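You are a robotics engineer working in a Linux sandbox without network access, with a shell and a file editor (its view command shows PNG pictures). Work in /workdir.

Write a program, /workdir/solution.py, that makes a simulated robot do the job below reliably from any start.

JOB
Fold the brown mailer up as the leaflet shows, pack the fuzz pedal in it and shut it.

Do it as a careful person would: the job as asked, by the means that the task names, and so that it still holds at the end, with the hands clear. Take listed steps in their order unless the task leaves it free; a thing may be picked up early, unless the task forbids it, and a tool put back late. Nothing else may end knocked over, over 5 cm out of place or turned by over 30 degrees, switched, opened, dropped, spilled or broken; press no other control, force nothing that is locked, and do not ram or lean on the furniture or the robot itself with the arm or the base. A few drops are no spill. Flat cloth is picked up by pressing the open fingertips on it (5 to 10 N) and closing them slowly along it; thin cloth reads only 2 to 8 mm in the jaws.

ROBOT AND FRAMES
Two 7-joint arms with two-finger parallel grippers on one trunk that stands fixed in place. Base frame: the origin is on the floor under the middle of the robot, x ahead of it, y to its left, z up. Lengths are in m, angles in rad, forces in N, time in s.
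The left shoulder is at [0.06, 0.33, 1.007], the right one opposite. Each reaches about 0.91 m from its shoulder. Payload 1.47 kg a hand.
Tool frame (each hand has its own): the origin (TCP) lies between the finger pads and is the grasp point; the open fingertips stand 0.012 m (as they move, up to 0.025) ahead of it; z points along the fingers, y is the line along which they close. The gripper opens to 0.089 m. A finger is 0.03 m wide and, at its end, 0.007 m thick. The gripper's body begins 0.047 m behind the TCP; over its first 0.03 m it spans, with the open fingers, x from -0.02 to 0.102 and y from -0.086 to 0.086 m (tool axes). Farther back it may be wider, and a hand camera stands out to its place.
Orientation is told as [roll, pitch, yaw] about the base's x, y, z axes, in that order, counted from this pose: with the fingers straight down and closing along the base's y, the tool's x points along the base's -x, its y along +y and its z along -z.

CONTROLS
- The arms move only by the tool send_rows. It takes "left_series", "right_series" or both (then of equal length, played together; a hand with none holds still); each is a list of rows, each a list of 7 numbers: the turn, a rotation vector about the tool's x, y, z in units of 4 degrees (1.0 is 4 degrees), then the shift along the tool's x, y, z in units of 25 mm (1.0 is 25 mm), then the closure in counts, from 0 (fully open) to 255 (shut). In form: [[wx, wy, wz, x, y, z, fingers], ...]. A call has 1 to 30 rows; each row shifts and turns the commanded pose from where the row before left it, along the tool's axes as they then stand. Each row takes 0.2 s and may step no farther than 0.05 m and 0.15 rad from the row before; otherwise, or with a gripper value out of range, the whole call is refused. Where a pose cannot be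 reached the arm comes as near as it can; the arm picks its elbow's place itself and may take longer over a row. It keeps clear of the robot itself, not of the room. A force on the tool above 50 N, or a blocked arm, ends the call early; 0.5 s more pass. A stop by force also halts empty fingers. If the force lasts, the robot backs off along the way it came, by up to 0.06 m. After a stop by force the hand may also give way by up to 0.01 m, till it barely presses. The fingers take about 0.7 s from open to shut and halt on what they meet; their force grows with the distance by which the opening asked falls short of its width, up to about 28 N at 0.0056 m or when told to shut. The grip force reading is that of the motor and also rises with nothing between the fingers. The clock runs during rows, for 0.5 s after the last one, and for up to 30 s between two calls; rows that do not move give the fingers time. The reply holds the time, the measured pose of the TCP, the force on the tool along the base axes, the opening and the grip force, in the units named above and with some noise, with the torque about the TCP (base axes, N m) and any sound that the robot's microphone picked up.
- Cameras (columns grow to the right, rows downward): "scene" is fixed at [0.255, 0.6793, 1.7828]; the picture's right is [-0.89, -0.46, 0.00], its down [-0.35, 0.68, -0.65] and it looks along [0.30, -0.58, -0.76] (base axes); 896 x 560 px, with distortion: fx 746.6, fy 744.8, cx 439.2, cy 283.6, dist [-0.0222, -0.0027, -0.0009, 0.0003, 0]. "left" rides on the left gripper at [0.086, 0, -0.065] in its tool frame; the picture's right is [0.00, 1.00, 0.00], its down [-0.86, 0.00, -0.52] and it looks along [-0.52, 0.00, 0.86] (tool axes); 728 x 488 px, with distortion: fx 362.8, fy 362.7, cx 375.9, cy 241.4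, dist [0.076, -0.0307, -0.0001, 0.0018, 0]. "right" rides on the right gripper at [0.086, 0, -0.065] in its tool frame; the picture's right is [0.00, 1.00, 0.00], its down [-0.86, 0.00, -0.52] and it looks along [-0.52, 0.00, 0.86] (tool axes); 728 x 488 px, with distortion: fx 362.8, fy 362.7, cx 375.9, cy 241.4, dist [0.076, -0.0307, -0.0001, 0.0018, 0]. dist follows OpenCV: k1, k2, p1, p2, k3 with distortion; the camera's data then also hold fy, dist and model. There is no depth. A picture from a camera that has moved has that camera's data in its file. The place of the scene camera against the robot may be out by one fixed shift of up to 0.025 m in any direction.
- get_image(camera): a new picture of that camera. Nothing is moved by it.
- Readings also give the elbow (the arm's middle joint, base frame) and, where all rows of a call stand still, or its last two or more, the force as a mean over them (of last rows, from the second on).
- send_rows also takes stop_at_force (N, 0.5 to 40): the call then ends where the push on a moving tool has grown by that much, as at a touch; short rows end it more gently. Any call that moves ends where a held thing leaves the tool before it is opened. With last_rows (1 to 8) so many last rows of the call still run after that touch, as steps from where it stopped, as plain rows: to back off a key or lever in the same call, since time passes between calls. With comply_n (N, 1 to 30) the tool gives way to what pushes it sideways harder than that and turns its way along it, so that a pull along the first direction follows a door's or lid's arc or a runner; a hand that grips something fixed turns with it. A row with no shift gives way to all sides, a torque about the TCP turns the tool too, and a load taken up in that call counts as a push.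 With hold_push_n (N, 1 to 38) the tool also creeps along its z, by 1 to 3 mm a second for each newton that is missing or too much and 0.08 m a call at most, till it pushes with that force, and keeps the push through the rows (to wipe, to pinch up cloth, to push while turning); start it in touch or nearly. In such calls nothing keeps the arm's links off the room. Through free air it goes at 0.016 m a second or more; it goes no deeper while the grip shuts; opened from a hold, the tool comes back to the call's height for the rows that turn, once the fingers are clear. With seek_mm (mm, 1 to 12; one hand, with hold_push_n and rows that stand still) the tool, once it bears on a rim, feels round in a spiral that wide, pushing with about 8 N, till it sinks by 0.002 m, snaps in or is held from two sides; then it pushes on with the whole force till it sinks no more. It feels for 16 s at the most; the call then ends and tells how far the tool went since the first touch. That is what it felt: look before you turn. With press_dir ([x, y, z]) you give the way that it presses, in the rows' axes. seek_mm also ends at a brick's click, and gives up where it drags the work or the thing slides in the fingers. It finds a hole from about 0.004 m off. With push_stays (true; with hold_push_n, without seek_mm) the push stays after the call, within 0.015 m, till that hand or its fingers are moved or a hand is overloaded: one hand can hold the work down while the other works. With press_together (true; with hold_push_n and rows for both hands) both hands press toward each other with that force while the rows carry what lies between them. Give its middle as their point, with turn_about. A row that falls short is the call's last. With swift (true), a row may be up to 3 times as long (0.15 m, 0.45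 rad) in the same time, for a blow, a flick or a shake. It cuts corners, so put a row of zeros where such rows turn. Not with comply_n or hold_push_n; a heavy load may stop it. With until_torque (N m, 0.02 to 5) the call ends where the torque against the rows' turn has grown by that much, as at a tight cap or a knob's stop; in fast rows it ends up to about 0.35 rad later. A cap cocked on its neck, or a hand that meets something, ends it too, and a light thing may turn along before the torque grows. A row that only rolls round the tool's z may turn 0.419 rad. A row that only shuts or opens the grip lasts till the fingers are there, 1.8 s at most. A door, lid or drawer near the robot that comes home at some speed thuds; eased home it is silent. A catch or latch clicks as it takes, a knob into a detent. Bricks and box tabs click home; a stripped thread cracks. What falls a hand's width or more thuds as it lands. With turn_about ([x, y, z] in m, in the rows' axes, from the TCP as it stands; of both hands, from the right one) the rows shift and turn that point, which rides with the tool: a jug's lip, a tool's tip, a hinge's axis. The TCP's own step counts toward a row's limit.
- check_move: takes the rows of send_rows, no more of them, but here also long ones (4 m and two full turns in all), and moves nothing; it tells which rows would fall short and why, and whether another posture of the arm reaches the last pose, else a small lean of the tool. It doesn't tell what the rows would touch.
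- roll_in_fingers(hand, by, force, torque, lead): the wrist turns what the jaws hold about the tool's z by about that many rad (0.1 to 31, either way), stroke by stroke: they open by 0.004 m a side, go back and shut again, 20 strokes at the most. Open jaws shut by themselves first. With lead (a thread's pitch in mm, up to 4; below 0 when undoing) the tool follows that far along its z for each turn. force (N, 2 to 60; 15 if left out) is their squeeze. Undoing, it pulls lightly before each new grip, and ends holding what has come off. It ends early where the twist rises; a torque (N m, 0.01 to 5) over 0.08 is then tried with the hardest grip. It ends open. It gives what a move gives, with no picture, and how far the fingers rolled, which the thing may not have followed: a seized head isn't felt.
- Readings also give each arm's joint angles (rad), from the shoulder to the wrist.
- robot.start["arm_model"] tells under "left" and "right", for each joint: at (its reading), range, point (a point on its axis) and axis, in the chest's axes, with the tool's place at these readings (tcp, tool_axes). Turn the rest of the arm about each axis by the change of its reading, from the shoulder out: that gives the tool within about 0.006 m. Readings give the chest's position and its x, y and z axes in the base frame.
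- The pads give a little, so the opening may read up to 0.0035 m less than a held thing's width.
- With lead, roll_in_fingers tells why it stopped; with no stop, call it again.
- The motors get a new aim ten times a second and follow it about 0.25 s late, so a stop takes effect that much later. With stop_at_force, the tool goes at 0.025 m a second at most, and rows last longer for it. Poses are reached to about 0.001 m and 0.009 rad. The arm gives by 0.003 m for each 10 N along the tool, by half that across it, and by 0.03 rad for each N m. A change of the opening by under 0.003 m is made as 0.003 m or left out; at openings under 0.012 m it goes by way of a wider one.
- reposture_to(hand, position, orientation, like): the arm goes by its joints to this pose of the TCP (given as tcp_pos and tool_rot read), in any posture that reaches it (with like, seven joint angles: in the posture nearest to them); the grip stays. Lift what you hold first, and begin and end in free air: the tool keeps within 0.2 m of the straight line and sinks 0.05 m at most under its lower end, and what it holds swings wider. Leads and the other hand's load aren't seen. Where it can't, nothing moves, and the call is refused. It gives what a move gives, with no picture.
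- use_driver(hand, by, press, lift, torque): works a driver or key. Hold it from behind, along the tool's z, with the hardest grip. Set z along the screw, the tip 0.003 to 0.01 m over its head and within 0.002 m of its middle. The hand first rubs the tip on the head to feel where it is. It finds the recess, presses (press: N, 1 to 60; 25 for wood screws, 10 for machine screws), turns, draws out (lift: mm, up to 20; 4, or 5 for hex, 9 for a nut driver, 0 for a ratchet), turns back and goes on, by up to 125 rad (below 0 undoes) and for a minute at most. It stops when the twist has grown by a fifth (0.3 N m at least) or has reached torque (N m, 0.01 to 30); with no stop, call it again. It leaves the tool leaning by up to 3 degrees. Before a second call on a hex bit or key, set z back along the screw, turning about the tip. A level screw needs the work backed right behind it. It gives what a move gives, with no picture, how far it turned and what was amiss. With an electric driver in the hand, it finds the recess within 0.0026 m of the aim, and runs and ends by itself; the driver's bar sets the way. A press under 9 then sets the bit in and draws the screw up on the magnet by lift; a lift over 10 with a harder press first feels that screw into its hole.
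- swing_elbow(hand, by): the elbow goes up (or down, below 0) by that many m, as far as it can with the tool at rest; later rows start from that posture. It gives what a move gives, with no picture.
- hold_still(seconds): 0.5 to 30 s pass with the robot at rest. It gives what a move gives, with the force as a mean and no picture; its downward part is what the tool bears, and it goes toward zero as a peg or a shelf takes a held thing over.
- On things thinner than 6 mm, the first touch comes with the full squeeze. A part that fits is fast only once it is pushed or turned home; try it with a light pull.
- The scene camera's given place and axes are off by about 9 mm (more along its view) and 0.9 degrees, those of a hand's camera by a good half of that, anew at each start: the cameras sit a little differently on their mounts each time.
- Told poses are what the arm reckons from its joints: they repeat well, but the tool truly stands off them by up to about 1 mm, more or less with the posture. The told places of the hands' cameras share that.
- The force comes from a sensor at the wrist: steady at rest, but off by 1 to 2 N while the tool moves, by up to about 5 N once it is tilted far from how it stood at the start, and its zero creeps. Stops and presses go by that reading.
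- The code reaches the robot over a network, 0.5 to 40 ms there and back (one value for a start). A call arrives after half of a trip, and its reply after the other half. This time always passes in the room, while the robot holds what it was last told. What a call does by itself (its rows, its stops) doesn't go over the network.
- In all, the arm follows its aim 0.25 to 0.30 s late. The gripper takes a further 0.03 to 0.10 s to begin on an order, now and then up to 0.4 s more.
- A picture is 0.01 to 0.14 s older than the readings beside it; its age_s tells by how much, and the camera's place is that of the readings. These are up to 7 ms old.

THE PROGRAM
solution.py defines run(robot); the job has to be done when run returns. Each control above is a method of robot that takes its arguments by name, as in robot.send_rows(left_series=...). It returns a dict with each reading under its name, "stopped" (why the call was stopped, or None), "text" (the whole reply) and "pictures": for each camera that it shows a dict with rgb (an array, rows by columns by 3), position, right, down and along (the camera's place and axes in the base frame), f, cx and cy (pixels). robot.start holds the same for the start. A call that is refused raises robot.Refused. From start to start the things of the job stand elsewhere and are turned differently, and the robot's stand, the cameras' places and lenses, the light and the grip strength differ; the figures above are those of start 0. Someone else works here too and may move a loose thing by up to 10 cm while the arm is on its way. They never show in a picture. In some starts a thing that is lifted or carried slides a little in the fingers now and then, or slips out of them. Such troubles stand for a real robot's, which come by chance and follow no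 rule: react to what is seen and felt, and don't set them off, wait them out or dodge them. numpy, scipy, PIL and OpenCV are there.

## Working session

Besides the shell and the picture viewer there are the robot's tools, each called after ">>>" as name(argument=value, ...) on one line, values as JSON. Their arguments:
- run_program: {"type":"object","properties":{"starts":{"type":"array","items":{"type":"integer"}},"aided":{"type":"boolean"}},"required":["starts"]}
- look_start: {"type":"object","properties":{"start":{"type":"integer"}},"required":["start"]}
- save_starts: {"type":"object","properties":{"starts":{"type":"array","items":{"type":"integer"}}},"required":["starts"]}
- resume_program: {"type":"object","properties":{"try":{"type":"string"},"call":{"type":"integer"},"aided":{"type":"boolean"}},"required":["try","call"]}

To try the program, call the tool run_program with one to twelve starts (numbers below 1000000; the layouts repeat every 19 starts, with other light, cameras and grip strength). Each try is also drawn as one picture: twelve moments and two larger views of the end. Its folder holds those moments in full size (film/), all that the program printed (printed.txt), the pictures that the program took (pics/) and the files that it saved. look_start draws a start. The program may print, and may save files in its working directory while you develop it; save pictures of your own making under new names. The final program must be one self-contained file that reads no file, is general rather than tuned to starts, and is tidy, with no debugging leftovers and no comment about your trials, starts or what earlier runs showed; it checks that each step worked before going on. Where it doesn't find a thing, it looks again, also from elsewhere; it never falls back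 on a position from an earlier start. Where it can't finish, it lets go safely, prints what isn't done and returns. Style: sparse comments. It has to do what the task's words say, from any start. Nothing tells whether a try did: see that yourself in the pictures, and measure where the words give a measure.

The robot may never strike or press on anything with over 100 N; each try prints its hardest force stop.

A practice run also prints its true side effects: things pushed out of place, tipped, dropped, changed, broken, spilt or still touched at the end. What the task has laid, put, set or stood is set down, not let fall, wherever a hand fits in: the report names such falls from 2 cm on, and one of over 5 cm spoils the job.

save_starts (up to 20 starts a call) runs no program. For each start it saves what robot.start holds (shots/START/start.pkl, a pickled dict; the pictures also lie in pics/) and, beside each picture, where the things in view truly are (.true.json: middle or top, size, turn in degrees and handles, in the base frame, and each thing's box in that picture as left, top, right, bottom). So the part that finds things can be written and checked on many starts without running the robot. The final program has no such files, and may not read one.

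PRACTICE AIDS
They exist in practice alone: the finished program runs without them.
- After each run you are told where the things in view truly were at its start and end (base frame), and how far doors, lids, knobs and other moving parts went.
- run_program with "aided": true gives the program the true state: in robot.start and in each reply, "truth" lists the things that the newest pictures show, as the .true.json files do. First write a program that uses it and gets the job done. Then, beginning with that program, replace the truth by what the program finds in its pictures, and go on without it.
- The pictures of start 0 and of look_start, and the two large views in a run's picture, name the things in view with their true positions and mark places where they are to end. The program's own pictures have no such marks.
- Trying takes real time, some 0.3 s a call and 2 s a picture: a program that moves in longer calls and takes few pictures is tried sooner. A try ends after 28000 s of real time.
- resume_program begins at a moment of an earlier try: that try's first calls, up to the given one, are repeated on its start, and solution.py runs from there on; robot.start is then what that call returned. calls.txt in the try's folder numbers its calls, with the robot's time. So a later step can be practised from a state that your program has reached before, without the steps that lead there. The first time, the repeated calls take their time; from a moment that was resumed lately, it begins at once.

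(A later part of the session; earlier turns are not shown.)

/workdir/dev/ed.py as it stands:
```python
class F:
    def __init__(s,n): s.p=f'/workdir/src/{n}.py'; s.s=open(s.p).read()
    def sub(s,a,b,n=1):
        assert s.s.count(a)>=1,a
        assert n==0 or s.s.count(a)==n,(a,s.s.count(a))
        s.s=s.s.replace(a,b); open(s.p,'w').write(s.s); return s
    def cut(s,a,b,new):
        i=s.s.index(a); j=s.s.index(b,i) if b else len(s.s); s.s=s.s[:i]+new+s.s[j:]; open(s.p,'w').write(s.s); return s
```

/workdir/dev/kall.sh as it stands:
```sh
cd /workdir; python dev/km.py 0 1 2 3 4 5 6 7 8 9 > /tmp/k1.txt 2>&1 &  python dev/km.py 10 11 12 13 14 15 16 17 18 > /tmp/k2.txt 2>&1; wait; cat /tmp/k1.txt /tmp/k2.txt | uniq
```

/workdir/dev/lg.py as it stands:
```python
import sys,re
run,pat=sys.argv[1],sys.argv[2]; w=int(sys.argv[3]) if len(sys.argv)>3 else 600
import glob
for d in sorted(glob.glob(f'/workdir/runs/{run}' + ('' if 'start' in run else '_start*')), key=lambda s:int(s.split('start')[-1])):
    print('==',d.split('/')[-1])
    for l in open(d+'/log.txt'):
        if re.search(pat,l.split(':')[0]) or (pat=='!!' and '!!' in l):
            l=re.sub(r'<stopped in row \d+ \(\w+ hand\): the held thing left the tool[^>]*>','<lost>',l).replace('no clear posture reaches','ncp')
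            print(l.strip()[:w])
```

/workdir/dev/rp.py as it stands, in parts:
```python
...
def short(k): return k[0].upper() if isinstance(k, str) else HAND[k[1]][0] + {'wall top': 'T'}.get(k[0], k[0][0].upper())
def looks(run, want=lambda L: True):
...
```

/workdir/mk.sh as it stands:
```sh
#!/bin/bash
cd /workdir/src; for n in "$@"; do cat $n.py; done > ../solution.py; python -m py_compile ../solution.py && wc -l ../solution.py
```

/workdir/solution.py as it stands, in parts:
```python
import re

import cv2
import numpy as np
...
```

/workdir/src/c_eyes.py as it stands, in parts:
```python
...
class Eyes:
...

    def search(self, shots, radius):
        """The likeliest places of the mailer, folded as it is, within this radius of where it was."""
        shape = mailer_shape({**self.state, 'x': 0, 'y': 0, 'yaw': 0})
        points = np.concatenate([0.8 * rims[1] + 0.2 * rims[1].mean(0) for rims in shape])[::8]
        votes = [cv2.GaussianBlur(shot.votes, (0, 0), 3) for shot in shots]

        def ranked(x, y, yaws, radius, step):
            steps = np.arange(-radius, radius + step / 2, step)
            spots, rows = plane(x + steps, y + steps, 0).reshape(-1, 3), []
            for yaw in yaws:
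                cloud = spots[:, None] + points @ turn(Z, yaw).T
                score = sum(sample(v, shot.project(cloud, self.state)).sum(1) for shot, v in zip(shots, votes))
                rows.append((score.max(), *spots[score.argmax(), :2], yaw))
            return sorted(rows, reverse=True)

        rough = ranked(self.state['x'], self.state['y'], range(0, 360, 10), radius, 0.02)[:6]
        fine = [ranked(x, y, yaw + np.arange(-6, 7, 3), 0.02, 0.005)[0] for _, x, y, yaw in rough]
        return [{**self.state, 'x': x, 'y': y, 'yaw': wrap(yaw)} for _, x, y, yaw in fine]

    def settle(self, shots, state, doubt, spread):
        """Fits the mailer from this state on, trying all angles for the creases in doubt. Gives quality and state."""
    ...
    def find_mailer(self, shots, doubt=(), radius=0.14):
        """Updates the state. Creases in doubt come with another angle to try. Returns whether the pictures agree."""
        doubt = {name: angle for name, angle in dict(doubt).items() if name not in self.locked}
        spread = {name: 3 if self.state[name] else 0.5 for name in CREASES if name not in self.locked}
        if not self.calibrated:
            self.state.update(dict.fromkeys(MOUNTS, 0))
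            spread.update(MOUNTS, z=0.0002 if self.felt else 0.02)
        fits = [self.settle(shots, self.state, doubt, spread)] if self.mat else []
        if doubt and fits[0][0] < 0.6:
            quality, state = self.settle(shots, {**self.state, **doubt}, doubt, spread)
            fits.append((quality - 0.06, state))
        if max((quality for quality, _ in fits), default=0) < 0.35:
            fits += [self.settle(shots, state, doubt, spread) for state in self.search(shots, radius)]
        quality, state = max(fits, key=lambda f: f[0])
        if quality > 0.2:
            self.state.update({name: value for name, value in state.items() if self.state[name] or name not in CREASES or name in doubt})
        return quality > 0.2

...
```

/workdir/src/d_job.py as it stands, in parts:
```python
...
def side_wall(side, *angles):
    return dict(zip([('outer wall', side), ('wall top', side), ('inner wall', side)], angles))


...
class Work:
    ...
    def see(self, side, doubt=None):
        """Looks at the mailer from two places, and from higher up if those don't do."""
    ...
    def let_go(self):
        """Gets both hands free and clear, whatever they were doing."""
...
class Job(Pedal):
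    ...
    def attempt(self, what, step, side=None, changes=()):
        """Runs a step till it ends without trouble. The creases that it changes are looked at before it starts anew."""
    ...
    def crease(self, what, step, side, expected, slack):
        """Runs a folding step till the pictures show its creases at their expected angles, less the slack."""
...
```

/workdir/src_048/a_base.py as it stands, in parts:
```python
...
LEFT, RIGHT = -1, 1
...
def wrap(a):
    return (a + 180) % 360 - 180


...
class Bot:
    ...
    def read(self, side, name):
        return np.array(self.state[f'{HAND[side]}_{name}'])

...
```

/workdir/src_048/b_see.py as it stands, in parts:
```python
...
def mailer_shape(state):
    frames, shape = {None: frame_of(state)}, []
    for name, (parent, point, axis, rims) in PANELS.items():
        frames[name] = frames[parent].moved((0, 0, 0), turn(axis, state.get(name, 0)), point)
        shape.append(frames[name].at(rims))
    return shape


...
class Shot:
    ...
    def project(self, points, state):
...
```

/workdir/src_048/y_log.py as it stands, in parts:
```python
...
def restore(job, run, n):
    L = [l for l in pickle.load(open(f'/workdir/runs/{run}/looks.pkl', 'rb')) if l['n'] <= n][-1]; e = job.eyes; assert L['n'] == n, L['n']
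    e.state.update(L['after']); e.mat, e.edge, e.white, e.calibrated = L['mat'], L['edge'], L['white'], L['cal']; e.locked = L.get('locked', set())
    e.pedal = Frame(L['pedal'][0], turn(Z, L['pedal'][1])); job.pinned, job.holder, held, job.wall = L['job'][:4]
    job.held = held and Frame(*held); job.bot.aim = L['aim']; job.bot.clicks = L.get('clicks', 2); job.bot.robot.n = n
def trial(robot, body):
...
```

View /tmp/a.png

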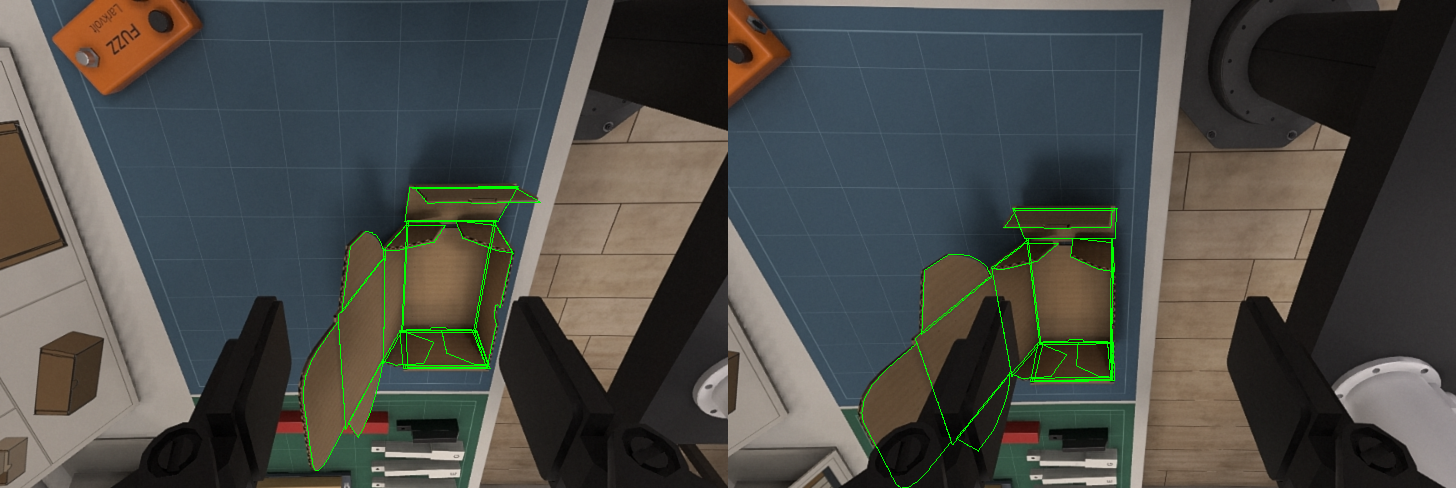

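```bash
cd /workdir; python - <<'E'
exec(open('dev/ed.py').read())
f=F('c_eyes')
f.sub('''    def search(self, shots, radius):
        """The likeliest places of the mailer, folded as it is, within this radius of where it was."""
        shape = mailer_shape({**self.state, 'x': 0, 'y': 0, 'yaw': 0})''','''    def search(self, shots, state, radius):
        """The likeliest places of the mailer, folded as in this state, within this radius of where it was."""
        shape = mailer_shape({**state, 'x': 0, 'y': 0, 'yaw': 0})''')
f.sub("shot.project(cloud, self.state)).sum(1)","shot.project(cloud, state)).sum(1)")
f.sub("ranked(self.state['x'], self.state['y'], range(0, 360, 10)","ranked(state['x'], state['y'], range(0, 360, 10)")
f.sub("return [{**self.state, 'x': x, 'y': y, 'yaw': wrap(yaw)} for _, x, y, yaw in fine]","return [{**state, 'x': x, 'y': y, 'yaw': wrap(yaw)} for _, x, y, yaw in fine]")
f.cut("        fits = [self.settle(shots, self.state, doubt, spread)] if self.mat else []","        quality, state = max(fits","""        guesses, fits = [self.state, {**self.state, **doubt}][:1 + bool(doubt)], [(0, self.state)]

        def consider(states, enough, handicap=0):
            if max(quality for quality, _ in fits) < enough:
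                fits.extend((quality - handicap, state) for quality, state in (self.settle(shots, s, doubt, spread) for s in states()))

        for guess, handicap in zip(guesses, (0, 0.06)):
            consider(lambda: [guess] * bool(self.mat), 0.6, handicap)
""")
E
git diff --stat 2>/dev/null; sed -n '/def find_mailer/,/def calibrate/p' src/c_eyes.py
```

```text
    def find_mailer(self, shots, doubt=(), radius=0.14):
        """Updates the state. Creases in doubt come with another angle to try. Returns whether the pictures agree."""
        doubt = {name: angle for name, angle in dict(doubt).items() if name not in self.locked}
        spread = {name: 3 if self.state[name] else 0.5 for name in CREASES if name not in self.locked}
        if not self.calibrated:
            self.state.update(dict.fromkeys(MOUNTS, 0))
            spread.update(MOUNTS, z=0.0002 if self.felt else 0.02)
        guesses, fits = [self.state, {**self.state, **doubt}][:1 + bool(doubt)], [(0, self.state)]

        def consider(states, enough, handicap=0):
            if max(quality for quality, _ in fits) < enough:
                fits.extend((quality - handicap, state) for quality, state in (self.settle(shots, s, doubt, spread) for s in states()))

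        for guess, handicap in zip(guesses, (0, 0.06)):
            consider(lambda: [guess] * bool(self.mat), 0.6, handicap)
        quality, state = max(fits, key=lambda f: f[0])
        if quality > 0.2:
            self.state.update({name: value for name, value in state.items() if self.state[name] or name not in CREASES or name in doubt})
        return quality > 0.2

    def calibrate(self, shots):
```

```bash
cd /workdir; python - <<'E'
exec(open('dev/ed.py').read())
f=F('c_eyes')
f.cut("        guesses, fits = [self.state,","        quality, state = max(fits","""        other = {**self.state, **doubt}
        fits = [self.settle(shots, self.state, doubt, spread)] if self.mat else []
        if doubt and fits[0][0] < 0.6:
            quality, state = self.settle(shots, other, doubt, spread)
            fits.append((quality - 0.06, state))
        if max((quality for quality, _ in fits), default=0) < 0.35:
            for guess in [self.state, other] if doubt else [self.state]:
                fits += [self.settle(shots, state, doubt, spread) for state in self.search(shots, guess, radius)]
""")
E
cat > /tmp/r1.py <<'E'
exec(open('/workdir/dev/rp.py').read())
import time
def sw(side,*a): return dict(zip([('outer wall', side), ('wall top', side), ('inner wall', side)], a))
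def show(e,s,t): return ' '.join('%.0f(%.0f)'%(e.state[k],t.get(k,-1)) for k in sw(s,0,0,0))+' d%.0f,%.0f'%(1000*(e.state['x']-t['x']),1000*(e.state['y']-t['y']))
Ls=list(looks('048_start20',lambda L:L['n']>273))
for L,shots,e in Ls:
  for y in (0.097,0.183):
    e.state.update(L['before']); e.state.update(sw(1,0,0,0)); e.state.update(x=0.446,y=y); t=time.time()
    d={n:e.state[n] for n in('front','back','lid')}|sw(1,35,45,10)
    print(L['n'],y,len(shots),e.find_mailer(shots,d),show(e,1,L['truth']),'%.0fs'%(time.time()-t))
E
python /tmp/r1.py
```

```text
288 0.097 2 True 29(30) 41(45) 9(2) d0,1 14s
288 0.183 2 True 29(30) 41(45) 10(2) d0,1 2s
298 0.097 2 True 26(30) 46(45) 8(2) d1,0 17s
298 0.183 2 True 50(30) 8(45) 8(2) d1,0 1s
308 0.097 2 True 25(30) 52(45) 4(2) d0,0 16s
308 0.183 2 True 40(30) 16(45) 17(2) d1,-0 1s
```

```bash
cd /workdir; python - <<'E'
exec(open('dev/ed.py').read())
F('c_eyes').sub("        if doubt and fits[0][0] < 0.6:\n","        if doubt:\n")
E
python /tmp/r1.py; nproc; cat > /tmp/r3.py <<'E'
exec(open('/workdir/dev/rp.py').read())
for run in sys.argv[1:]:
    out=[]
    prev=None
    Ls=pickle.load(open(f'/workdir/runs/{run}/looks.pkl','rb'))
    for L,shots,e in looks(run,lambda L:L['doubt'] and L['cal']):
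        i=[l['n'] for l in Ls].index(L['n']); prev=Ls[i-1]['after']
        d={k:prev[k] for k in L['doubt']}
        ok=e.find_mailer(shots,d)
        for k in d:
            if k in L['truth'] and abs(e.state[k]-L['after'][k])>2: out.append(f"{L['n']}:{short(k)} {L['after'][k]:.0f}->{e.state[k]:.0f}({L['truth'][k]:.0f})")
    print(run,out,flush=True)
E
ls -d runs/048_* | xargs -n1 basename | xargs -P 2 -n 6 python /tmp/r3.py
```

```text
288 0.097 2 True 29(30) 41(45) 9(2) d0,1 13s
288 0.183 2 True 29(30) 41(45) 10(2) d0,1 2s
298 0.097 2 True 26(30) 46(45) 8(2) d1,0 17s
298 0.183 2 True 26(30) 47(45) 8(2) d1,0 2s
308 0.097 2 True 25(30) 52(45) 4(2) d0,0 16s
308 0.183 2 True 25(30) 52(45) 4(2) d0,0 2s
2
048_start32 []
048_start33 []
048_start20 []
048_start46 []
048_start21 []
048_start53 []
048_start26 []
048_start55 []
048_start28 []
048_start29 []
048_start56 []
048_start31 []
```

```bash
cd /workdir; sed -i 's/job.held = held and Frame(\*held);/job.held = held and Frame(*held); e.felt = True;/' src/y_log.py
cat > src/z6.py <<'E'


def body(j):
    restore(j, '048_start20', 308)
    j.bot.clicks = 1
    j.fold.update(side_wall(RIGHT, 0, 0, 0))
    j.let_go()
    j.see(RIGHT, {name: j.fold[name] for name in ('front', 'back', 'lid')} | side_wall(RIGHT, 35, 45, 10))
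    j.attempt('roll', j.roll, RIGHT, side_wall(RIGHT, 35, 45, 10))
    j.crease('square the back wall', j.square_back, RIGHT, {'back': 90}, 7)
    j.let_go()


def run(robot):
    trial(robot, body)
E
./mk.sh a_base b_see c_eyes d_job y_log z6; time bash dev/kall.sh | cut -c1-220
```

```text
1520 ../solution.py
== 0 ok t772 cpu5 rep 23
   room fold_front/r=0.20 see -/r=0.18 | near roll/l=0.15
   pedal r [0.682 0.021] 100 -> [ 0.7   -0.053] 30 pitch 14 spare 30
== 1 ok t834 cpu6 rep 23
   room crease_back/r=0.05[-0.8,-0.6,2.1,2.5,-0.1,0.2,3.0] | near roll/r=0.15
== 2 ok t844 cpu6 rep 22
   room  | near 
== 3 ok t773 cpu5 rep 22
   room  | near 
   pedal r [ 0.676 -0.148] 35 -> [ 0.75  -0.153] 0 pitch 14 spare 28
   restage 14
== 4 ok t814 cpu6 rep 21
   room crease_back/r=0.05[-0.9,-0.5,2.1,2.6,-0.2,0.1,3.0] | near 
   pedal r [ 0.608 -0.153] 12 -> [ 0.715 -0.153] 60 pitch 0 spare 25
== 5 ok t806 cpu5 rep 24
   room  | near 
== 6 ok t772 cpu5 rep 23
   room  | near 
   pedal r [ 0.644 -0.131] 76 -> [ 0.705 -0.153] 60 pitch 0 spare 24
== 7 ok t799 cpu6 rep 21
   room crease_back/r=0.19 | near 
   pedal r [0.771 0.002] -41 -> [ 0.765 -0.003] 30 pitch 20 spare 9
   restage 14
== 8 ok t887 cpu7 rep 26
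   room fold_ears/l=0.12 roll/l=0.14 | near 
   restage 14
== 9 ok t803 cpu6 rep 25
   room crease_back/r=0.13 see -/r=0.06[-0.3,0.8,1.4,1.4,2.4,-1.6,-0.5] fold_front/r=0.13 fold_ears/l=0.17 | near 
   pedal r [ 0.707 -0.193] -35 -> [ 0.78  -0.203] 60 pitch 14 spare 33
   restage 14
== 10 ok t819 cpu6 rep 20
   room crease_back/r=0.14 see -/r=0.10 | near 
   pedal r [ 0.588 -0.091] -22 -> [ 0.685 -0.103] 0 pitch 0 spare 26
== 11 ok t860 cpu6 rep 23
   room  | near 
   restage 28
== 12 ok t871 cpu6 rep 24
   room fold_ears/l=0.15 roll/l=0.16 | near 
   pedal r [ 0.597 -0.142] 108 -> [ 0.68  -0.153] 30 pitch 0 spare 31
== 13 ok t819 cpu6 rep 23
   room  | near 
   pedal r [ 0.582 -0.154] -1 -> [ 0.68  -0.153] -60 pitch 0 spare 39
== 14 ok t865 cpu6 rep 25
   room  | near 
   restage 20
== 15 ok t865 cpu6 rep 22
   room crease_back/r=0.05[-0.9,-0.5,2.1,2.6,-0.2,0.1,3.0] | near 
   pedal r [0.596 0.067] 15 -> [ 0.7   -0.003] 30 pitch 14 spare 30
   restage 14
== 16 ok t848 cpu6 rep 23
   room fold_ears/l=0.15 roll/l=0.16 | near 
   pedal r [ 0.686 -0.204] -141 -> [0.67  0.157] 30 pitch 14 spare 21
== 17 ok t814 cpu6 rep 24
   room fold_front/r=0.20 see -/r=0.18 | near roll/l=0.15
   pedal r [ 0.656 -0.048] 100 -> [ 0.73  -0.053] 30 pitch 14 spare 31
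   restage 14
== 18 ok t848 cpu7 rep 23
   room crease_back/r=0.05[-0.8,-0.6,2.1,2.5,-0.1,0.2,3.0] | near roll/r=0.15
real	0m58.106s
user	1m51.761s
sys	0m0.098s
```

>>> resume_program(try="048_start20", call=369, aided=true)

```text
start 20: the program ran to its end; ended at 722 s after 80 calls; force stops 0; side effects: none; picture: runs/049_start20/film.png
truly, at the start (base frame, m): brown mailer middle [0.459, 0.183, 0.732], turned -73.0 degrees; fuzz pedal middle [0.682, 0.021, 0.745], turned 100.0 degrees; brown mailer inside top [0.463, 0.184, 0.733], turned -73.0 degrees; brown mailer left back ear middle [0.499, 0.291, 0.732], turned to 0.0 degrees (shut 90.0, open 0.0); black piano key middle [0.447, 0.436, 0.744], turned -88.0 degrees; brown mailer left wall top middle [0.419, 0.311, 0.732], turned to -0.0 degrees (shut 90.0, open 0.0); brown mailer left inner wall middle [0.41, 0.34, 0.732], turned to 0.0 degrees (shut 90.0, open 0.0); brown mailer left outer wall middle [0.428, 0.282, 0.732], turned to -0.0 degrees (shut 90.0, open 0.0); brown mailer left lid wing middle [0.569, 0.305, 0.732], turned to -0.0 degrees (shut 90.0, open 0.0); brown mailer right inner wall middle [0.509, 0.026, 0.732], turned to 0.0 degrees (shut 90.0, open 0.0); g piano key middle [0.459, 0.488, 0.738], turned -93.0 degrees; key rail middle [0.615, 0.42, 0.739], turned -2.0 degrees; brown mailer left front ear middle [0.365, 0.249, 0.732], turned to -0.0 degrees (shut 90.0, open 0.0); brown mailer right wall top middle [0.5, 0.055, 0.732], turned to -0.0 degrees (shut 90.0, open 0.0); brown mailer back wall middle [0.528, 0.204, 0.732], turned to -0.1 degrees (shut 90.0, open 0.0); brown mailer lid middle [0.594, 0.225, 0.732], turned to -0.0 degrees (shut 90.0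, open 0.0)
truly, at the end (base frame, m): brown mailer middle [0.444, 0.096, 0.731], turned -90.0 degrees; fuzz pedal middle [0.698, -0.049, 0.745], turned 30.0 degrees; brown mailer inside top [0.448, 0.096, 0.733], turned -90.0 degrees; brown mailer left lid wing middle [0.487, 0.18, 0.829], turned to 0.4 degrees (shut 90.0, open 0.0); brown mailer tuck flap middle [0.485, 0.096, 0.895], turned to 1.1 degrees (shut 90.0, open 0.0); black piano key middle [0.447, 0.436, 0.744], turned -88.0 degrees; brown mailer left wall top middle [0.445, 0.168, 0.787], turned to 80.7 degrees (shut 90.0, open 0.0); g piano key middle [0.459, 0.488, 0.738], turned -93.0 degrees; brown mailer left outer wall middle [0.445, 0.172, 0.759], turned to 89.6 degrees (shut 90.0, open 0.0); brown mailer lid middle [0.487, 0.096, 0.829], turned to 1.6 degrees (shut 90.0, open 0.0); brown mailer left inner wall middle [0.445, 0.165, 0.761], turned to 98.5 degrees (shut 90.0, open 0.0); brown mailer left back ear middle [0.47, 0.168, 0.757], turned to 89.3 degrees (shut 90.0, open 0.0); e piano key middle [0.459, 0.54, 0.738], turned -87.0 degrees; key rail middle [0.615, 0.42, 0.739], turned -2.0 degrees; b piano key middle [0.459, 0.592, 0.738], turned -93.0 degrees; brown mailer front wall middle [0.401, 0.096, 0.759], turned to 90.4 degrees (shut 90.0, open 0.0)
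truly, parts that move: brown mailer left back ear turns from 90 (shut) to 0 (open) degrees: 0 at the start, -3.6 to 146.4 on the way, 89.3 at the end; brown mailer left wall top turns from 90 (shut) to 0 (open) degrees: -0 at the start, -0 to 99.1 on the way, 80.7 at the end; brown mailer left inner wall turns from 90 (shut) to 0 (open) degrees: 0 at the start, 0 to 102.6 on the way, 98.5 at the end; brown mailer left outer wall turns from 90 (shut) to 0 (open) degrees: -0 at the start, -0 to 90.5 on the way, 89.6 at the end; brown mailer left lid wing turns from 90 (shut) to 0 (open) degrees: -0 at the start, -0 to 0.6 on the way, 0.4 at the end; brown mailer right inner wall turns from 90 (shut) to 0 (open) degrees: 0 at the start, -0.1 to 108.8 on the way, 96.6 at the end; brown mailer left front ear turns from 90 (shut) to 0 (open) degrees: -0 at the start, -8.7 to 149.7 on the way, 89.3 at the end; brown mailer right wall top turns from 90 (shut) to 0 (open) degrees: -0 at the start, -0.1 to 99.7 on the way, 82.6 at the end
[375] END ok 721.6
```

```bash
cd /workdir; python dev/lg.py 049_start20 '' 520
```

```text
== 049_start20
309-312 t599 let_go: [309]F90,B64,lT81,lI99,rF82,rB76,rO30,rT45,@446,184,731/-90,P698,-49,745/30/0 [311]lO90 [312]lF89,lB89 | F l1 r1
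313-318 t609 see: (q0.78* 1,0/0.1 F=90(90) B=63(64) L=3(2) rO=35(30) rT=18(45) rI=24(2)) | F r1
319-352 t674 roll_over: (q0.78 -0,0/-0.0) [327]@445,96,732/-90 (q0.73 1,1/-0.2) [337]@444,98,747/-90 [339]rO43,@444,95,732/-90 [340]rO64 [342]rF88,rB83,rO78 [343]rO89,rT65 [344]rB89,rT100,rI16 [345]rI59 [346]rT71,rI109 [347]rT79,rI100 [350]<heard: click> | F l3 r12
353-357 t680 see: (q0.49 1,-0/0.0) | F r1
358-363 t700 square_back: [360]B90 | F r3
364-368 t709 see: (q0.62* 1,0/-0.2 B=89(90)) | F r1
369-375 t722 let_go: !!END ok 721.6 | F r1 l2
```

```bash
cd /workdir; python dev/lg.py 048_start31 'slide|survey|lay_out|let_go|clear' 700 | head -14; python - <<'E'
import json
q=json.load(open('/workdir/runs/048_start31/q.json'))
for r in q:
    if r[1]=='slide' and r[0]<60: print(r[0],r[2],r[3],[round(a,2) for a in r[4]],[round(a,2) for a in r[5]],r[6])
E
cat runs/048_start31/printed.txt
```

```text
== 048_start31
1-7 t12 survey: [1]@567,166,732/149,P773,-9,745/-16/0 (q0.94* 2,-4/-0.4) (p3,-5/-1) | F l1 r0
8-30 t62 slide: [11]<touch> [13]@495,231,731/148 (q0.83* -5,-1/-0.1) (p-) [19]<touch> [21]@482,244,731/178 [22]<lost> (q0.87* -8,-4/0.5) (p-) [28]<touch> [30]@487,239,731/180,<stopped in row 3 (left hand): the force on the tool passed its limit at 50 N (the readings are from after the > !!Could not yet slide the blank to the table's edge: the left hand was stopped: stopped in row 3 (left hand): the force on the tool passed its limit at 50 N (the readings are from after the stop); the c | F r0 l11
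31-35 t72 let_go:  | F l1 r0
36-41 t82 survey: (q0.82 -1,-3/-0.7) (p-1,-4/-2) | F l1 r1
42-69 t140 slide: [45]<touch> [47]@458,242,731/-150 [48]<lost> (q0.78* -3,-2/-0.7) (p-) [54]<touch> [56]@451,227,731/-110 [57]<lost> (q0.81* -3,-3/-0.5) (p-) [63]<touch> [65]@424,120,731/-80 (q0.72* -8,-2/-0.4) (p-) | F r0 l12
70-87 t175 lay_out: (cal6 True 1,0/-0.6 z0.7297 edge0.347) (p3,-2/1) | F r0 l1
88-99 t198 slide: [92]<touch> [94]@422,111,731/-90 [95]<lost> (q0.75 0,1/0.1) (p-) | F r0 l12
100-101 t204 lay_out:  | F l0 r0
507-510 t998 let_go: !!END ok 998.2 | F l1 r1
8 right [0.4304, -0.3599, 1.05] [0.0, 0.0, -3.14] [1.13, -0.69, -0.89, 2.13, -0.52, 1.5, 0.41] [0.4, -0.2, 0.2]
9 left [0.579, 0.1181, 1.0269] [0.0, -0.0, 3.14] [-0.48, 0.55, 1.19, 1.48, -0.51, 1.45, 0.71] [0.3, -0.4, 0.3]
10 left [0.5815, 0.1179, 0.7645] [-0.0, 0.0, -3.14] [-0.38, 0.85, 0.9, 1.8, -0.83, 0.93, 0.9] [0.4, -0.2, 0.6]
11 left [0.582, 0.1182, 0.7455] [-0.0, 0.0, -3.14] [-0.35, 0.88, 0.87, 1.79, -0.86, 0.89, 0.92] [0.0, 1.1, 1.1]
12 left [0.5825, 0.1176, 0.7451] [-0.0, 0.01, -3.14] [-0.35, 0.88, 0.86, 1.79, -0.86, 0.89, 0.92] [-2.1, 2.6, 9.1]
13 left [0.4849, 0.2141, 0.745] [0.0, 0.01, -3.14] [-0.74, 0.61, 0.96, 2.3, -0.87, 0.65, 0.88] [2.0, -0.9, 7.1]
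14 left [0.4819, 0.2166, 0.7564] [-0.0, 0.0, -3.14] [-0.78, 0.57, 1.01, 2.32, -0.83, 0.67, 0.85] [0.1, -0.1, 0.2]
15 left [0.482, 0.2168, 0.8957] [-0.0, 0.01, -3.14] [-1.31, 0.38, 1.65, 2.26, -0.47, 0.96, 0.62] [-0.1, 0.1, 0.4]
16 left [0.5689, 0.1358, 1.0493] [-0.0, 0.0, -3.14] [-0.58, 0.5, 1.25, 1.5, -0.48, 1.49, 0.68] [-0.4, 0.0, 0.5]
18 left [0.4803, 0.2057, 0.7598] [0.0, -0.0, 2.54] [-0.84, 0.65, 1.1, 2.29, -0.92, 0.75, 0.33] [0.0, 0.1, 0.3]
19 left [0.4812, 0.2068, 0.7454] [0.0, -0.0, 2.54] [-0.8, 0.68, 1.04, 2.29, -0.95, 0.72, 0.35] [0.3, 0.8, 1.1]
20 left [0.4814, 0.2056, 0.745] [-0.0, 0.0, 2.54] [-0.79, 0.68, 1.04, 2.29, -0.96, 0.72, 0.35] [-1.5, 2.5, 10.3]
21 left [0.4763, 0.2252, 0.7429] [0.0, 0.0, -2.54] [-0.68, 0.51, 0.86, 2.35, -0.75, 0.57, 1.38] [-2.9, -1.4, 8.7]
22 left [0.4771, 0.2265, 0.7574] [0.0, 0.0, -2.54] [-0.72, 0.47, 0.92, 2.36, -0.69, 0.59, 1.34] [0.0, -0.2, 0.3]
23 left [0.4774, 0.2265, 0.7574] [0.0, 0.0, -2.54] [-0.72, 0.47, 0.92, 2.36, -0.69, 0.59, 1.34] [0.1, -0.1, 0.1]
24 left [0.4782, 0.2275, 0.8928] [0.0, 0.0, -2.54] [-1.51, 0.17, 1.78, 2.3, -0.21, 0.88, 1.0] [0.3, 0.2, 0.1]
25 left [0.5308, 0.2465, 1.0498] [0.0, 0.0, -2.54] [-1.4, 0.14, 1.66, 1.81, -0.14, 1.35, 0.89] [0.2, 0.5, 0.2]
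27 left [0.481, 0.214, 0.7596] [-0.0, -0.0, 2.5] [-0.82, 0.61, 1.06, 2.31, -0.87, 0.72, 0.24] [-0.3, 0.0, 0.4]
28 left [0.4818, 0.214, 0.7455] [0.0, -0.0, 2.5] [-0.78, 0.63, 1.01, 2.3, -0.91, 0.69, 0.27] [0.2, 0.0, 0.6]
29 left [0.4815, 0.2138, 0.7451] [-0.0, 0.0, 2.5] [-0.78, 0.63, 1.0, 2.3, -0.92, 0.68, 0.27] [-1.4, 1.0, 9.9]
30 left [0.4875, 0.2083, 0.7454] [-0.0, 0.0, 2.53] [-0.75, 0.64, 0.99, 2.28, -0.9, 0.7, 0.3] [-0.9, 0.2, 2.4]
42 right [0.4298, -0.3595, 1.0499] [0.0, 0.0, -3.14] [1.12, -0.69, -0.88, 2.13, -0.52, 1.5, 0.41] [0.3, -0.2, 0.0]
43 left [0.4977, 0.209, 1.0271] [-0.0, 0.0, 2.5] [1.85, -0.57, -1.29, 1.93, -0.55, 1.41, 0.07] [0.0, 0.5, 0.0]
44 left [0.4956, 0.2094, 0.76] [0.0, -0.01, 2.5] [2.29, -0.73, -2.02, 2.24, -0.96, 0.82, 0.3] [0.2, 0.5, 0.1]
45 left [0.4962, 0.2096, 0.7453] [0.0, -0.01, 2.5] [2.33, -0.75, -2.06, 2.23, -1.0, 0.8, 0.32] [-0.2, -0.1, 0.9]
46 left [0.4977, 0.2085, 0.7448] [0.0, 0.0, 2.51] [2.33, -0.75, -2.07, 2.23, -1.01, 0.79, 0.33] [-1.4, 1.8, 9.0]
47 left [0.4685, 0.2328, 0.7428] [0.01, -0.0, -2.51] [2.36, -0.53, -2.2, 2.38, -0.82, 0.59, 1.45] [-2.5, -1.0, 9.1]
48 left [0.4688, 0.2349, 0.7556] [0.0, -0.0, -2.51] [2.31, -0.5, -2.15, 2.39, -0.77, 0.61, 1.42] [0.0, 0.0, 0.0]
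49 left [0.4685, 0.2347, 0.7575] [0.0, -0.0, -2.51] [2.31, -0.5, -2.14, 2.39, -0.77, 0.61, 1.41] [0.0, 0.3, 0.0]
50 left [0.4691, 0.2353, 0.8926] [0.0, 0.0, -2.51] [1.63, -0.33, -1.35, 2.33, -0.4, 0.92, 1.17] [0.0, 0.6, 0.2]
51 left [0.542, 0.2477, 1.0501] [0.0, -0.0, -2.51] [1.93, -0.29, -1.6, 1.76, -0.29, 1.38, 1.03] [0.1, -0.1, 0.2]
53 left [0.4719, 0.2223, 0.7605] [0.0, 0.0, 2.39] [2.17, -0.73, -1.94, 2.33, -1.03, 0.81, 0.22] [0.1, 0.0, -0.2]
54 left [0.4729, 0.2227, 0.7453] [0.0, 0.0, 2.39] [2.2, -0.75, -1.99, 2.32, -1.07, 0.79, 0.25] [0.2, 0.0, 0.5]
55 left [0.473, 0.222, 0.7451] [0.0, 0.0, 2.39] [2.21, -0.76, -1.99, 2.32, -1.07, 0.79, 0.25] [-3.3, 2.3, 10.9]
56 left [0.4605, 0.2277, 0.7425] [-0.0, 0.0, -2.39] [2.34, -0.54, -2.16, 2.39, -0.85, 0.61, 1.61] [-3.0, -0.9, 8.6]
57 left [0.4602, 0.2287, 0.7556] [-0.0, 0.0, -2.4] [2.29, -0.51, -2.1, 2.4, -0.81, 0.62, 1.58] [0.0, 0.2, -0.2]
58 left [0.4609, 0.229, 0.7571] [-0.0, 0.0, -2.4] [2.29, -0.51, -2.1, 2.4, -0.8, 0.63, 1.57] [0.2, 0.4, -0.4]
59 left [0.4605, 0.2296, 0.8933] [0.0, 0.0, -2.4] [1.63, -0.4, -1.33, 2.35, -0.48, 0.95, 1.37] [-0.1, 0.5, -0.3]
[30] Could not yet slide the blank to the table's edge: the left hand was stopped: stopped in row 3 (left hand): the force on the tool passed its limit at 50 N (the readings are from after the stop); the c
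[510] END ok 998.2
```

```bash
cd /workdir; python - <<'E'
exec(open('dev/ed.py').read())
F('a_base').sub('import re\n\nimport cv2','''"""Folds the brown mailer up as the leaflet shows, packs the fuzz pedal in it and shuts it.

A jointed model of the blank is fitted to the hands' pictures before and after each fold.
Places on the mailer are in mm (u to the right, v toward the lid, z up); angles are in degrees, but for the arms' joints.
"""
import re

import cv2''')
E
./mk.sh a_base b_see c_eyes d_job e_run; rm -rf src_050; cp -r src src_050; grep -n "open(\|pickle\|truth" solution.py; python -m pyflakes solution.py 2>&1 | head
```

```text
1430 ../solution.py
python3.13: No module named pyflakes
```

>>> run_program(starts=[100,101,102,103,104,105,106,107,108,109,110,111], aided=false)

```text
start 100: the program ran to its end; ended at 907 s after 570 calls; force stops 0; side effects: none; picture: runs/050_start100/film.png
truly, at the start (base frame, m): brown mailer middle [0.481, -0.064, 0.732], turned -78.0 degrees; fuzz pedal middle [0.608, -0.153, 0.748], turned 12.0 degrees; brown mailer inside top [0.485, -0.063, 0.733], turned -78.0 degrees; brown mailer right front ear middle [0.432, -0.168, 0.732], turned to -0.0 degrees (shut 90.0, open 0.0); brown mailer right inner wall middle [0.515, -0.225, 0.732], turned to -0.0 degrees (shut 90.0, open 0.0); brown mailer right wall top middle [0.509, -0.196, 0.732], turned to -0.0 degrees (shut 90.0, open 0.0); brown mailer right outer wall middle [0.503, -0.165, 0.732], turned to -0.0 degrees (shut 90.0, open 0.0); brown mailer left inner wall middle [0.447, 0.097, 0.732], turned to 0.0 degrees (shut 90.0, open 0.0); brown mailer left wall top middle [0.453, 0.067, 0.732], turned to 0.0 degrees (shut 90.0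, open 0.0); brown mailer left front ear middle [0.394, 0.011, 0.732], turned to -0.0 degrees (shut 90.0, open 0.0); brown mailer left outer wall middle [0.46, 0.037, 0.732], turned to 0.0 degrees (shut 90.0, open 0.0); brown mailer front wall middle [0.412, -0.079, 0.732], turned to -0.0 degrees (shut 90.0, open 0.0); brown mailer right back ear middle [0.569, -0.139, 0.732], turned to -0.1 degrees (shut 90.0, open 0.0); brown mailer left back ear middle [0.531, 0.04, 0.732], turned to 0.0 degrees (shut 90.0, open 0.0); brown mailer back wall middle [0.551, -0.049, 0.732], turned to -0.0 degrees (shut 90.0, open 0.0); brown mailer right lid wing middle [0.637, -0.117, 0.732], turned to -0.0 degrees (shut 90.0, open 0.0)
truly, at the end (base frame, m): brown mailer middle [0.445, 0.02, 0.731], turned -88.0 degrees; fuzz pedal middle [0.443, 0.023, 0.748], turned -87.0 degrees; brown mailer inside top [0.449, 0.02, 0.733], turned -88.0 degrees; key rail middle [0.615, 0.32, 0.739], turned -2.0 degrees; brown mailer left wall top middle [0.443, 0.092, 0.786], turned to 94.0 degrees (shut 90.0, open 0.0); brown mailer left outer wall middle [0.443, 0.096, 0.759], turned to 89.5 degrees (shut 90.0, open 0.0); brown mailer left lid wing middle [0.445, 0.082, 0.765], turned to 95.5 degrees (shut 90.0, open 0.0); brown mailer right wall top middle [0.447, -0.053, 0.786], turned to 93.6 degrees (shut 90.0, open 0.0); brown mailer right outer wall middle [0.448, -0.056, 0.759], turned to 89.5 degrees (shut 90.0, open 0.0); brown mailer right front ear middle [0.422, -0.054, 0.757], turned to 89.3 degrees (shut 90.0, open 0.0); brown mailer right inner wall middle [0.447, -0.049, 0.759], turned to 85.6 degrees (shut 90.0, open 0.0); brown mailer right lid wing middle [0.449, -0.043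, 0.765], turned to 95.5 degrees (shut 90.0, open 0.0); brown mailer right back ear middle [0.472, -0.052, 0.757], turned to 89.3 degrees (shut 90.0, open 0.0); brown mailer lid middle [0.446, 0.02, 0.785], turned to 91.5 degrees (shut 90.0, open 0.0); brown mailer tuck flap middle [0.404, 0.018, 0.759], turned to 88.0 degrees (shut 90.0, open 0.0); brown mailer front wall middle [0.401, 0.018, 0.759], turned to 89.3 degrees (shut 90.0, open 0.0)
truly, parts that move: brown mailer right front ear turns from 90 (shut) to 0 (open) degrees: -0 at the start, -11.1 to 148 on the way, 89.3 at the end; brown mailer right inner wall turns from 90 (shut) to 0 (open) degrees: -0 at the start, -0 to 103.5 on the way, 85.6 at the end; brown mailer right wall top turns from 90 (shut) to 0 (open) degrees: -0 at the start, -0 to 99.3 on the way, 93.6 at the end; brown mailer right outer wall turns from 90 (shut) to 0 (open) degrees: -0 at the start, -0.1 to 90.5 on the way, 89.5 at the end; brown mailer left inner wall turns from 90 (shut) to 0 (open) degrees: 0 at the start, -0.1 to 107.9 on the way, 85.2 at the end; brown mailer left wall top turns from 90 (shut) to 0 (open) degrees: 0 at the start, -0.1 to 99.1 on the way, 94 at the end; brown mailer left front ear turns from 90 (shut) to 0 (open) degrees: -0 at the start, -11.1 to 144.5 on the way, 89.3 at the end; brown mailer left outer wall turns from 90 (shut) to 0 (open) degrees: 0 at the start, 0 to 90.5 on the way, 89.5 at the end
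Could not yet put the pedal in the box: the right hand was stopped: stopped in row 2 (right hand): the held thing left the tool; the commanded pose is now the measured one
The mailer is folded up, packed and shut.

start 101: the program ran to its end; ended at 908 s after 562 calls; force stops 0; side effects: none; picture: runs/050_start101/film.png
truly, at the start (base frame, m): brown mailer middle [0.534, 0.036, 0.732], turned -63.0 degrees; fuzz pedal middle [0.727, -0.124, 0.745], turned 114.0 degrees; brown mailer inside top [0.538, 0.038, 0.733], turned -63.0 degrees; brown mailer left inner wall middle [0.461, 0.183, 0.732], turned to 0.0 degrees (shut 90.0, open 0.0); black piano key middle [0.447, 0.336, 0.744], turned -88.0 degrees; brown mailer left wall top middle [0.474, 0.156, 0.732], turned to -0.0 degrees (shut 90.0, open 0.0); brown mailer left outer wall middle [0.488, 0.129, 0.732], turned to -0.0 degrees (shut 90.0, open 0.0); brown mailer left back ear middle [0.556, 0.149, 0.732], turned to 0.0 degrees (shut 90.0, open 0.0); g piano key middle [0.459, 0.388, 0.738], turned -93.0 degrees; key rail middle [0.615, 0.32, 0.739], turned -2.0 degrees; brown mailer left lid wing middle [0.623, 0.174, 0.732], turned to -0.0 degrees (shut 90.0, open 0.0); brown mailer left front ear middle [0.431, 0.086, 0.732], turned to -0.0 degrees (shut 90.0, open 0.0); e piano key middle [0.459, 0.44, 0.738], turned -87.0 degrees; brown mailer back wall middle [0.598, 0.068, 0.732], turned to -0.1 degrees (shut 90.0, open 0.0); brown mailer lid middle [0.661, 0.099, 0.732], turned to -0.0 degrees (shut 90.0, open 0.0); brown mailer front wall middle [0.471, 0.004, 0.732], turned to -0.0 degrees (shut 90.0, open 0.0)
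truly, at the end (base frame, m): brown mailer middle [0.44, 0.02, 0.731], turned -90.0 degrees; fuzz pedal middle [0.438, 0.018, 0.748], turned 90.0 degrees; brown mailer inside top [0.444, 0.02, 0.733], turned -90.0 degrees; black piano key middle [0.447, 0.336, 0.744], turned -88.0 degrees; g piano key middle [0.459, 0.388, 0.738], turned -93.0 degrees; e piano key middle [0.459, 0.44, 0.738], turned -87.0 degrees; b piano key middle [0.459, 0.492, 0.738], turned -93.0 degrees; low c piano key middle [0.459, 0.544, 0.738], turned -87.0 degrees; brown mailer left wall top middle [0.44, 0.093, 0.786], turned to 93.8 degrees (shut 90.0, open 0.0); brown mailer left outer wall middle [0.44, 0.096, 0.759], turned to 89.5 degrees (shut 90.0, open 0.0); f piano key middle [0.459, 0.596, 0.738], turned -92.0 degrees; brown mailer left inner wall middle [0.44, 0.089, 0.759], turned to 85.4 degrees (shut 90.0, open 0.0); brown mailer left lid wing middle [0.442, 0.083, 0.765], turned to 95.6 degrees (shut 90.0, open 0.0); brown mailer right wall top middle [0.441, -0.053, 0.786], turned to 93.7 degrees (shut 90.0, open 0.0); brown mailer right outer wall middle [0.441, -0.056, 0.759], turned to 89.5 degrees (shut 90.0, open 0.0); brown mailer right front ear middle [0.415, -0.053, 0.757], turned to 89.3 degrees (shut 90.0, open 0.0)
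truly, parts that move: brown mailer left inner wall turns from 90 (shut) to 0 (open) degrees: 0 at the start, 0 to 103.2 on the way, 85.4 at the end; brown mailer left wall top turns from 90 (shut) to 0 (open) degrees: -0 at the start, -0.1 to 99 on the way, 93.8 at the end; brown mailer left outer wall turns from 90 (shut) to 0 (open) degrees: -0 at the start, -0 to 90.5 on the way, 89.5 at the end; brown mailer left back ear turns from 90 (shut) to 0 (open) degrees: 0 at the start, -2.6 to 144.8 on the way, 89.3 at the end; brown mailer left lid wing turns from 90 (shut) to 0 (open) degrees: -0 at the start, -0 to 172 on the way, 95.6 at the end; brown mailer left front ear turns from 90 (shut) to 0 (open) degrees: -0 at the start, -13.8 to 146.4 on the way, 89.3 at the end; brown mailer back wall turns from 90 (shut) to 0 (open) degrees: -0.1 at the start, -0.1 to 137.1 on the way, 91 at the end; brown mailer lid turns from 90 (shut) to 0 (open) degrees: -0 at the start, -85.9 to 91.5 on the way, 91.5 at the end
The mailer is folded up, packed and shut.

start 102: the program ran to its end; ended at 899 s after 562 calls; force stops 0; side effects: none; picture: runs/050_start102/film.png
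truly, at the start (base frame, m): brown mailer middle [0.583, 0.098, 0.732], turned -55.0 degrees; fuzz pedal middle [0.644, -0.131, 0.745], turned 76.0 degrees; brown mailer inside top [0.586, 0.1, 0.733], turned -55.0 degrees; brown mailer left inner wall middle [0.489, 0.232, 0.732], turned to 0.0 degrees (shut 90.0, open 0.0); black piano key middle [0.497, 0.336, 0.744], turned -88.0 degrees; brown mailer left wall top middle [0.506, 0.208, 0.732], turned to -0.0 degrees (shut 90.0, open 0.0); brown mailer left front ear middle [0.474, 0.132, 0.732], turned to -0.0 degrees (shut 90.0, open 0.0); brown mailer left outer wall middle [0.524, 0.183, 0.732], turned to -0.0 degrees (shut 90.0, open 0.0); brown mailer right front ear middle [0.578, -0.017, 0.732], turned to -0.0 degrees (shut 90.0, open 0.0); g piano key middle [0.509, 0.388, 0.738], turned -93.0 degrees; brown mailer left back ear middle [0.588, 0.212, 0.732], turned to 0.0 degrees (shut 90.0, open 0.0); brown mailer front wall middle [0.525, 0.057, 0.732], turned to -0.0 degrees (shut 90.0, open 0.0); e piano key middle [0.509, 0.44, 0.738], turned -87.0 degrees; brown mailer right wall top middle [0.66, -0.013, 0.732], turned to -0.0 degrees (shut 90.0, open 0.0); brown mailer right outer wall middle [0.642, 0.013, 0.732], turned to -0.0 degrees (shut 90.0, open 0.0); brown mailer right inner wall middle [0.677, -0.037, 0.732], turned to 0.0 degrees (shut 90.0, open 0.0)
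truly, at the end (base frame, m): brown mailer middle [0.5, 0.02, 0.731], turned -90.0 degrees; fuzz pedal middle [0.498, 0.022, 0.748], turned -91.0 degrees; brown mailer inside top [0.504, 0.02, 0.733], turned -90.0 degrees; black piano key middle [0.497, 0.336, 0.744], turned -88.0 degrees; brown mailer left wall top middle [0.501, 0.093, 0.786], turned to 93.5 degrees (shut 90.0, open 0.0); key rail middle [0.665, 0.32, 0.739], turned -2.0 degrees; brown mailer left outer wall middle [0.501, 0.096, 0.759], turned to 89.5 degrees (shut 90.0, open 0.0); brown mailer left inner wall middle [0.501, 0.089, 0.759], turned to 85.7 degrees (shut 90.0, open 0.0); brown mailer left lid wing middle [0.503, 0.083, 0.765], turned to 94.9 degrees (shut 90.0, open 0.0); brown mailer right wall top middle [0.5, -0.052, 0.786], turned to 93.8 degrees (shut 90.0, open 0.0); brown mailer right outer wall middle [0.5, -0.056, 0.759], turned to 89.5 degrees (shut 90.0, open 0.0); brown mailer right front ear middle [0.474, -0.052, 0.757], turned to 89.3 degrees (shut 90.0, open 0.0); brown mailer right inner wall middle [0.5, -0.049, 0.759], turned to 85.4 degrees (shut 90.0, open 0.0); brown mailer right lid wing middle [0.502, -0.043, 0.765], turned to 94.8 degrees (shut 90.0, open 0.0); brown mailer right back ear middle [0.525, -0.052, 0.757], turned to 89.3 degrees (shut 90.0, open 0.0); brown mailer lid middle [0.501, 0.02, 0.785], turned to 91.5 degrees (shut 90.0, open 0.0)
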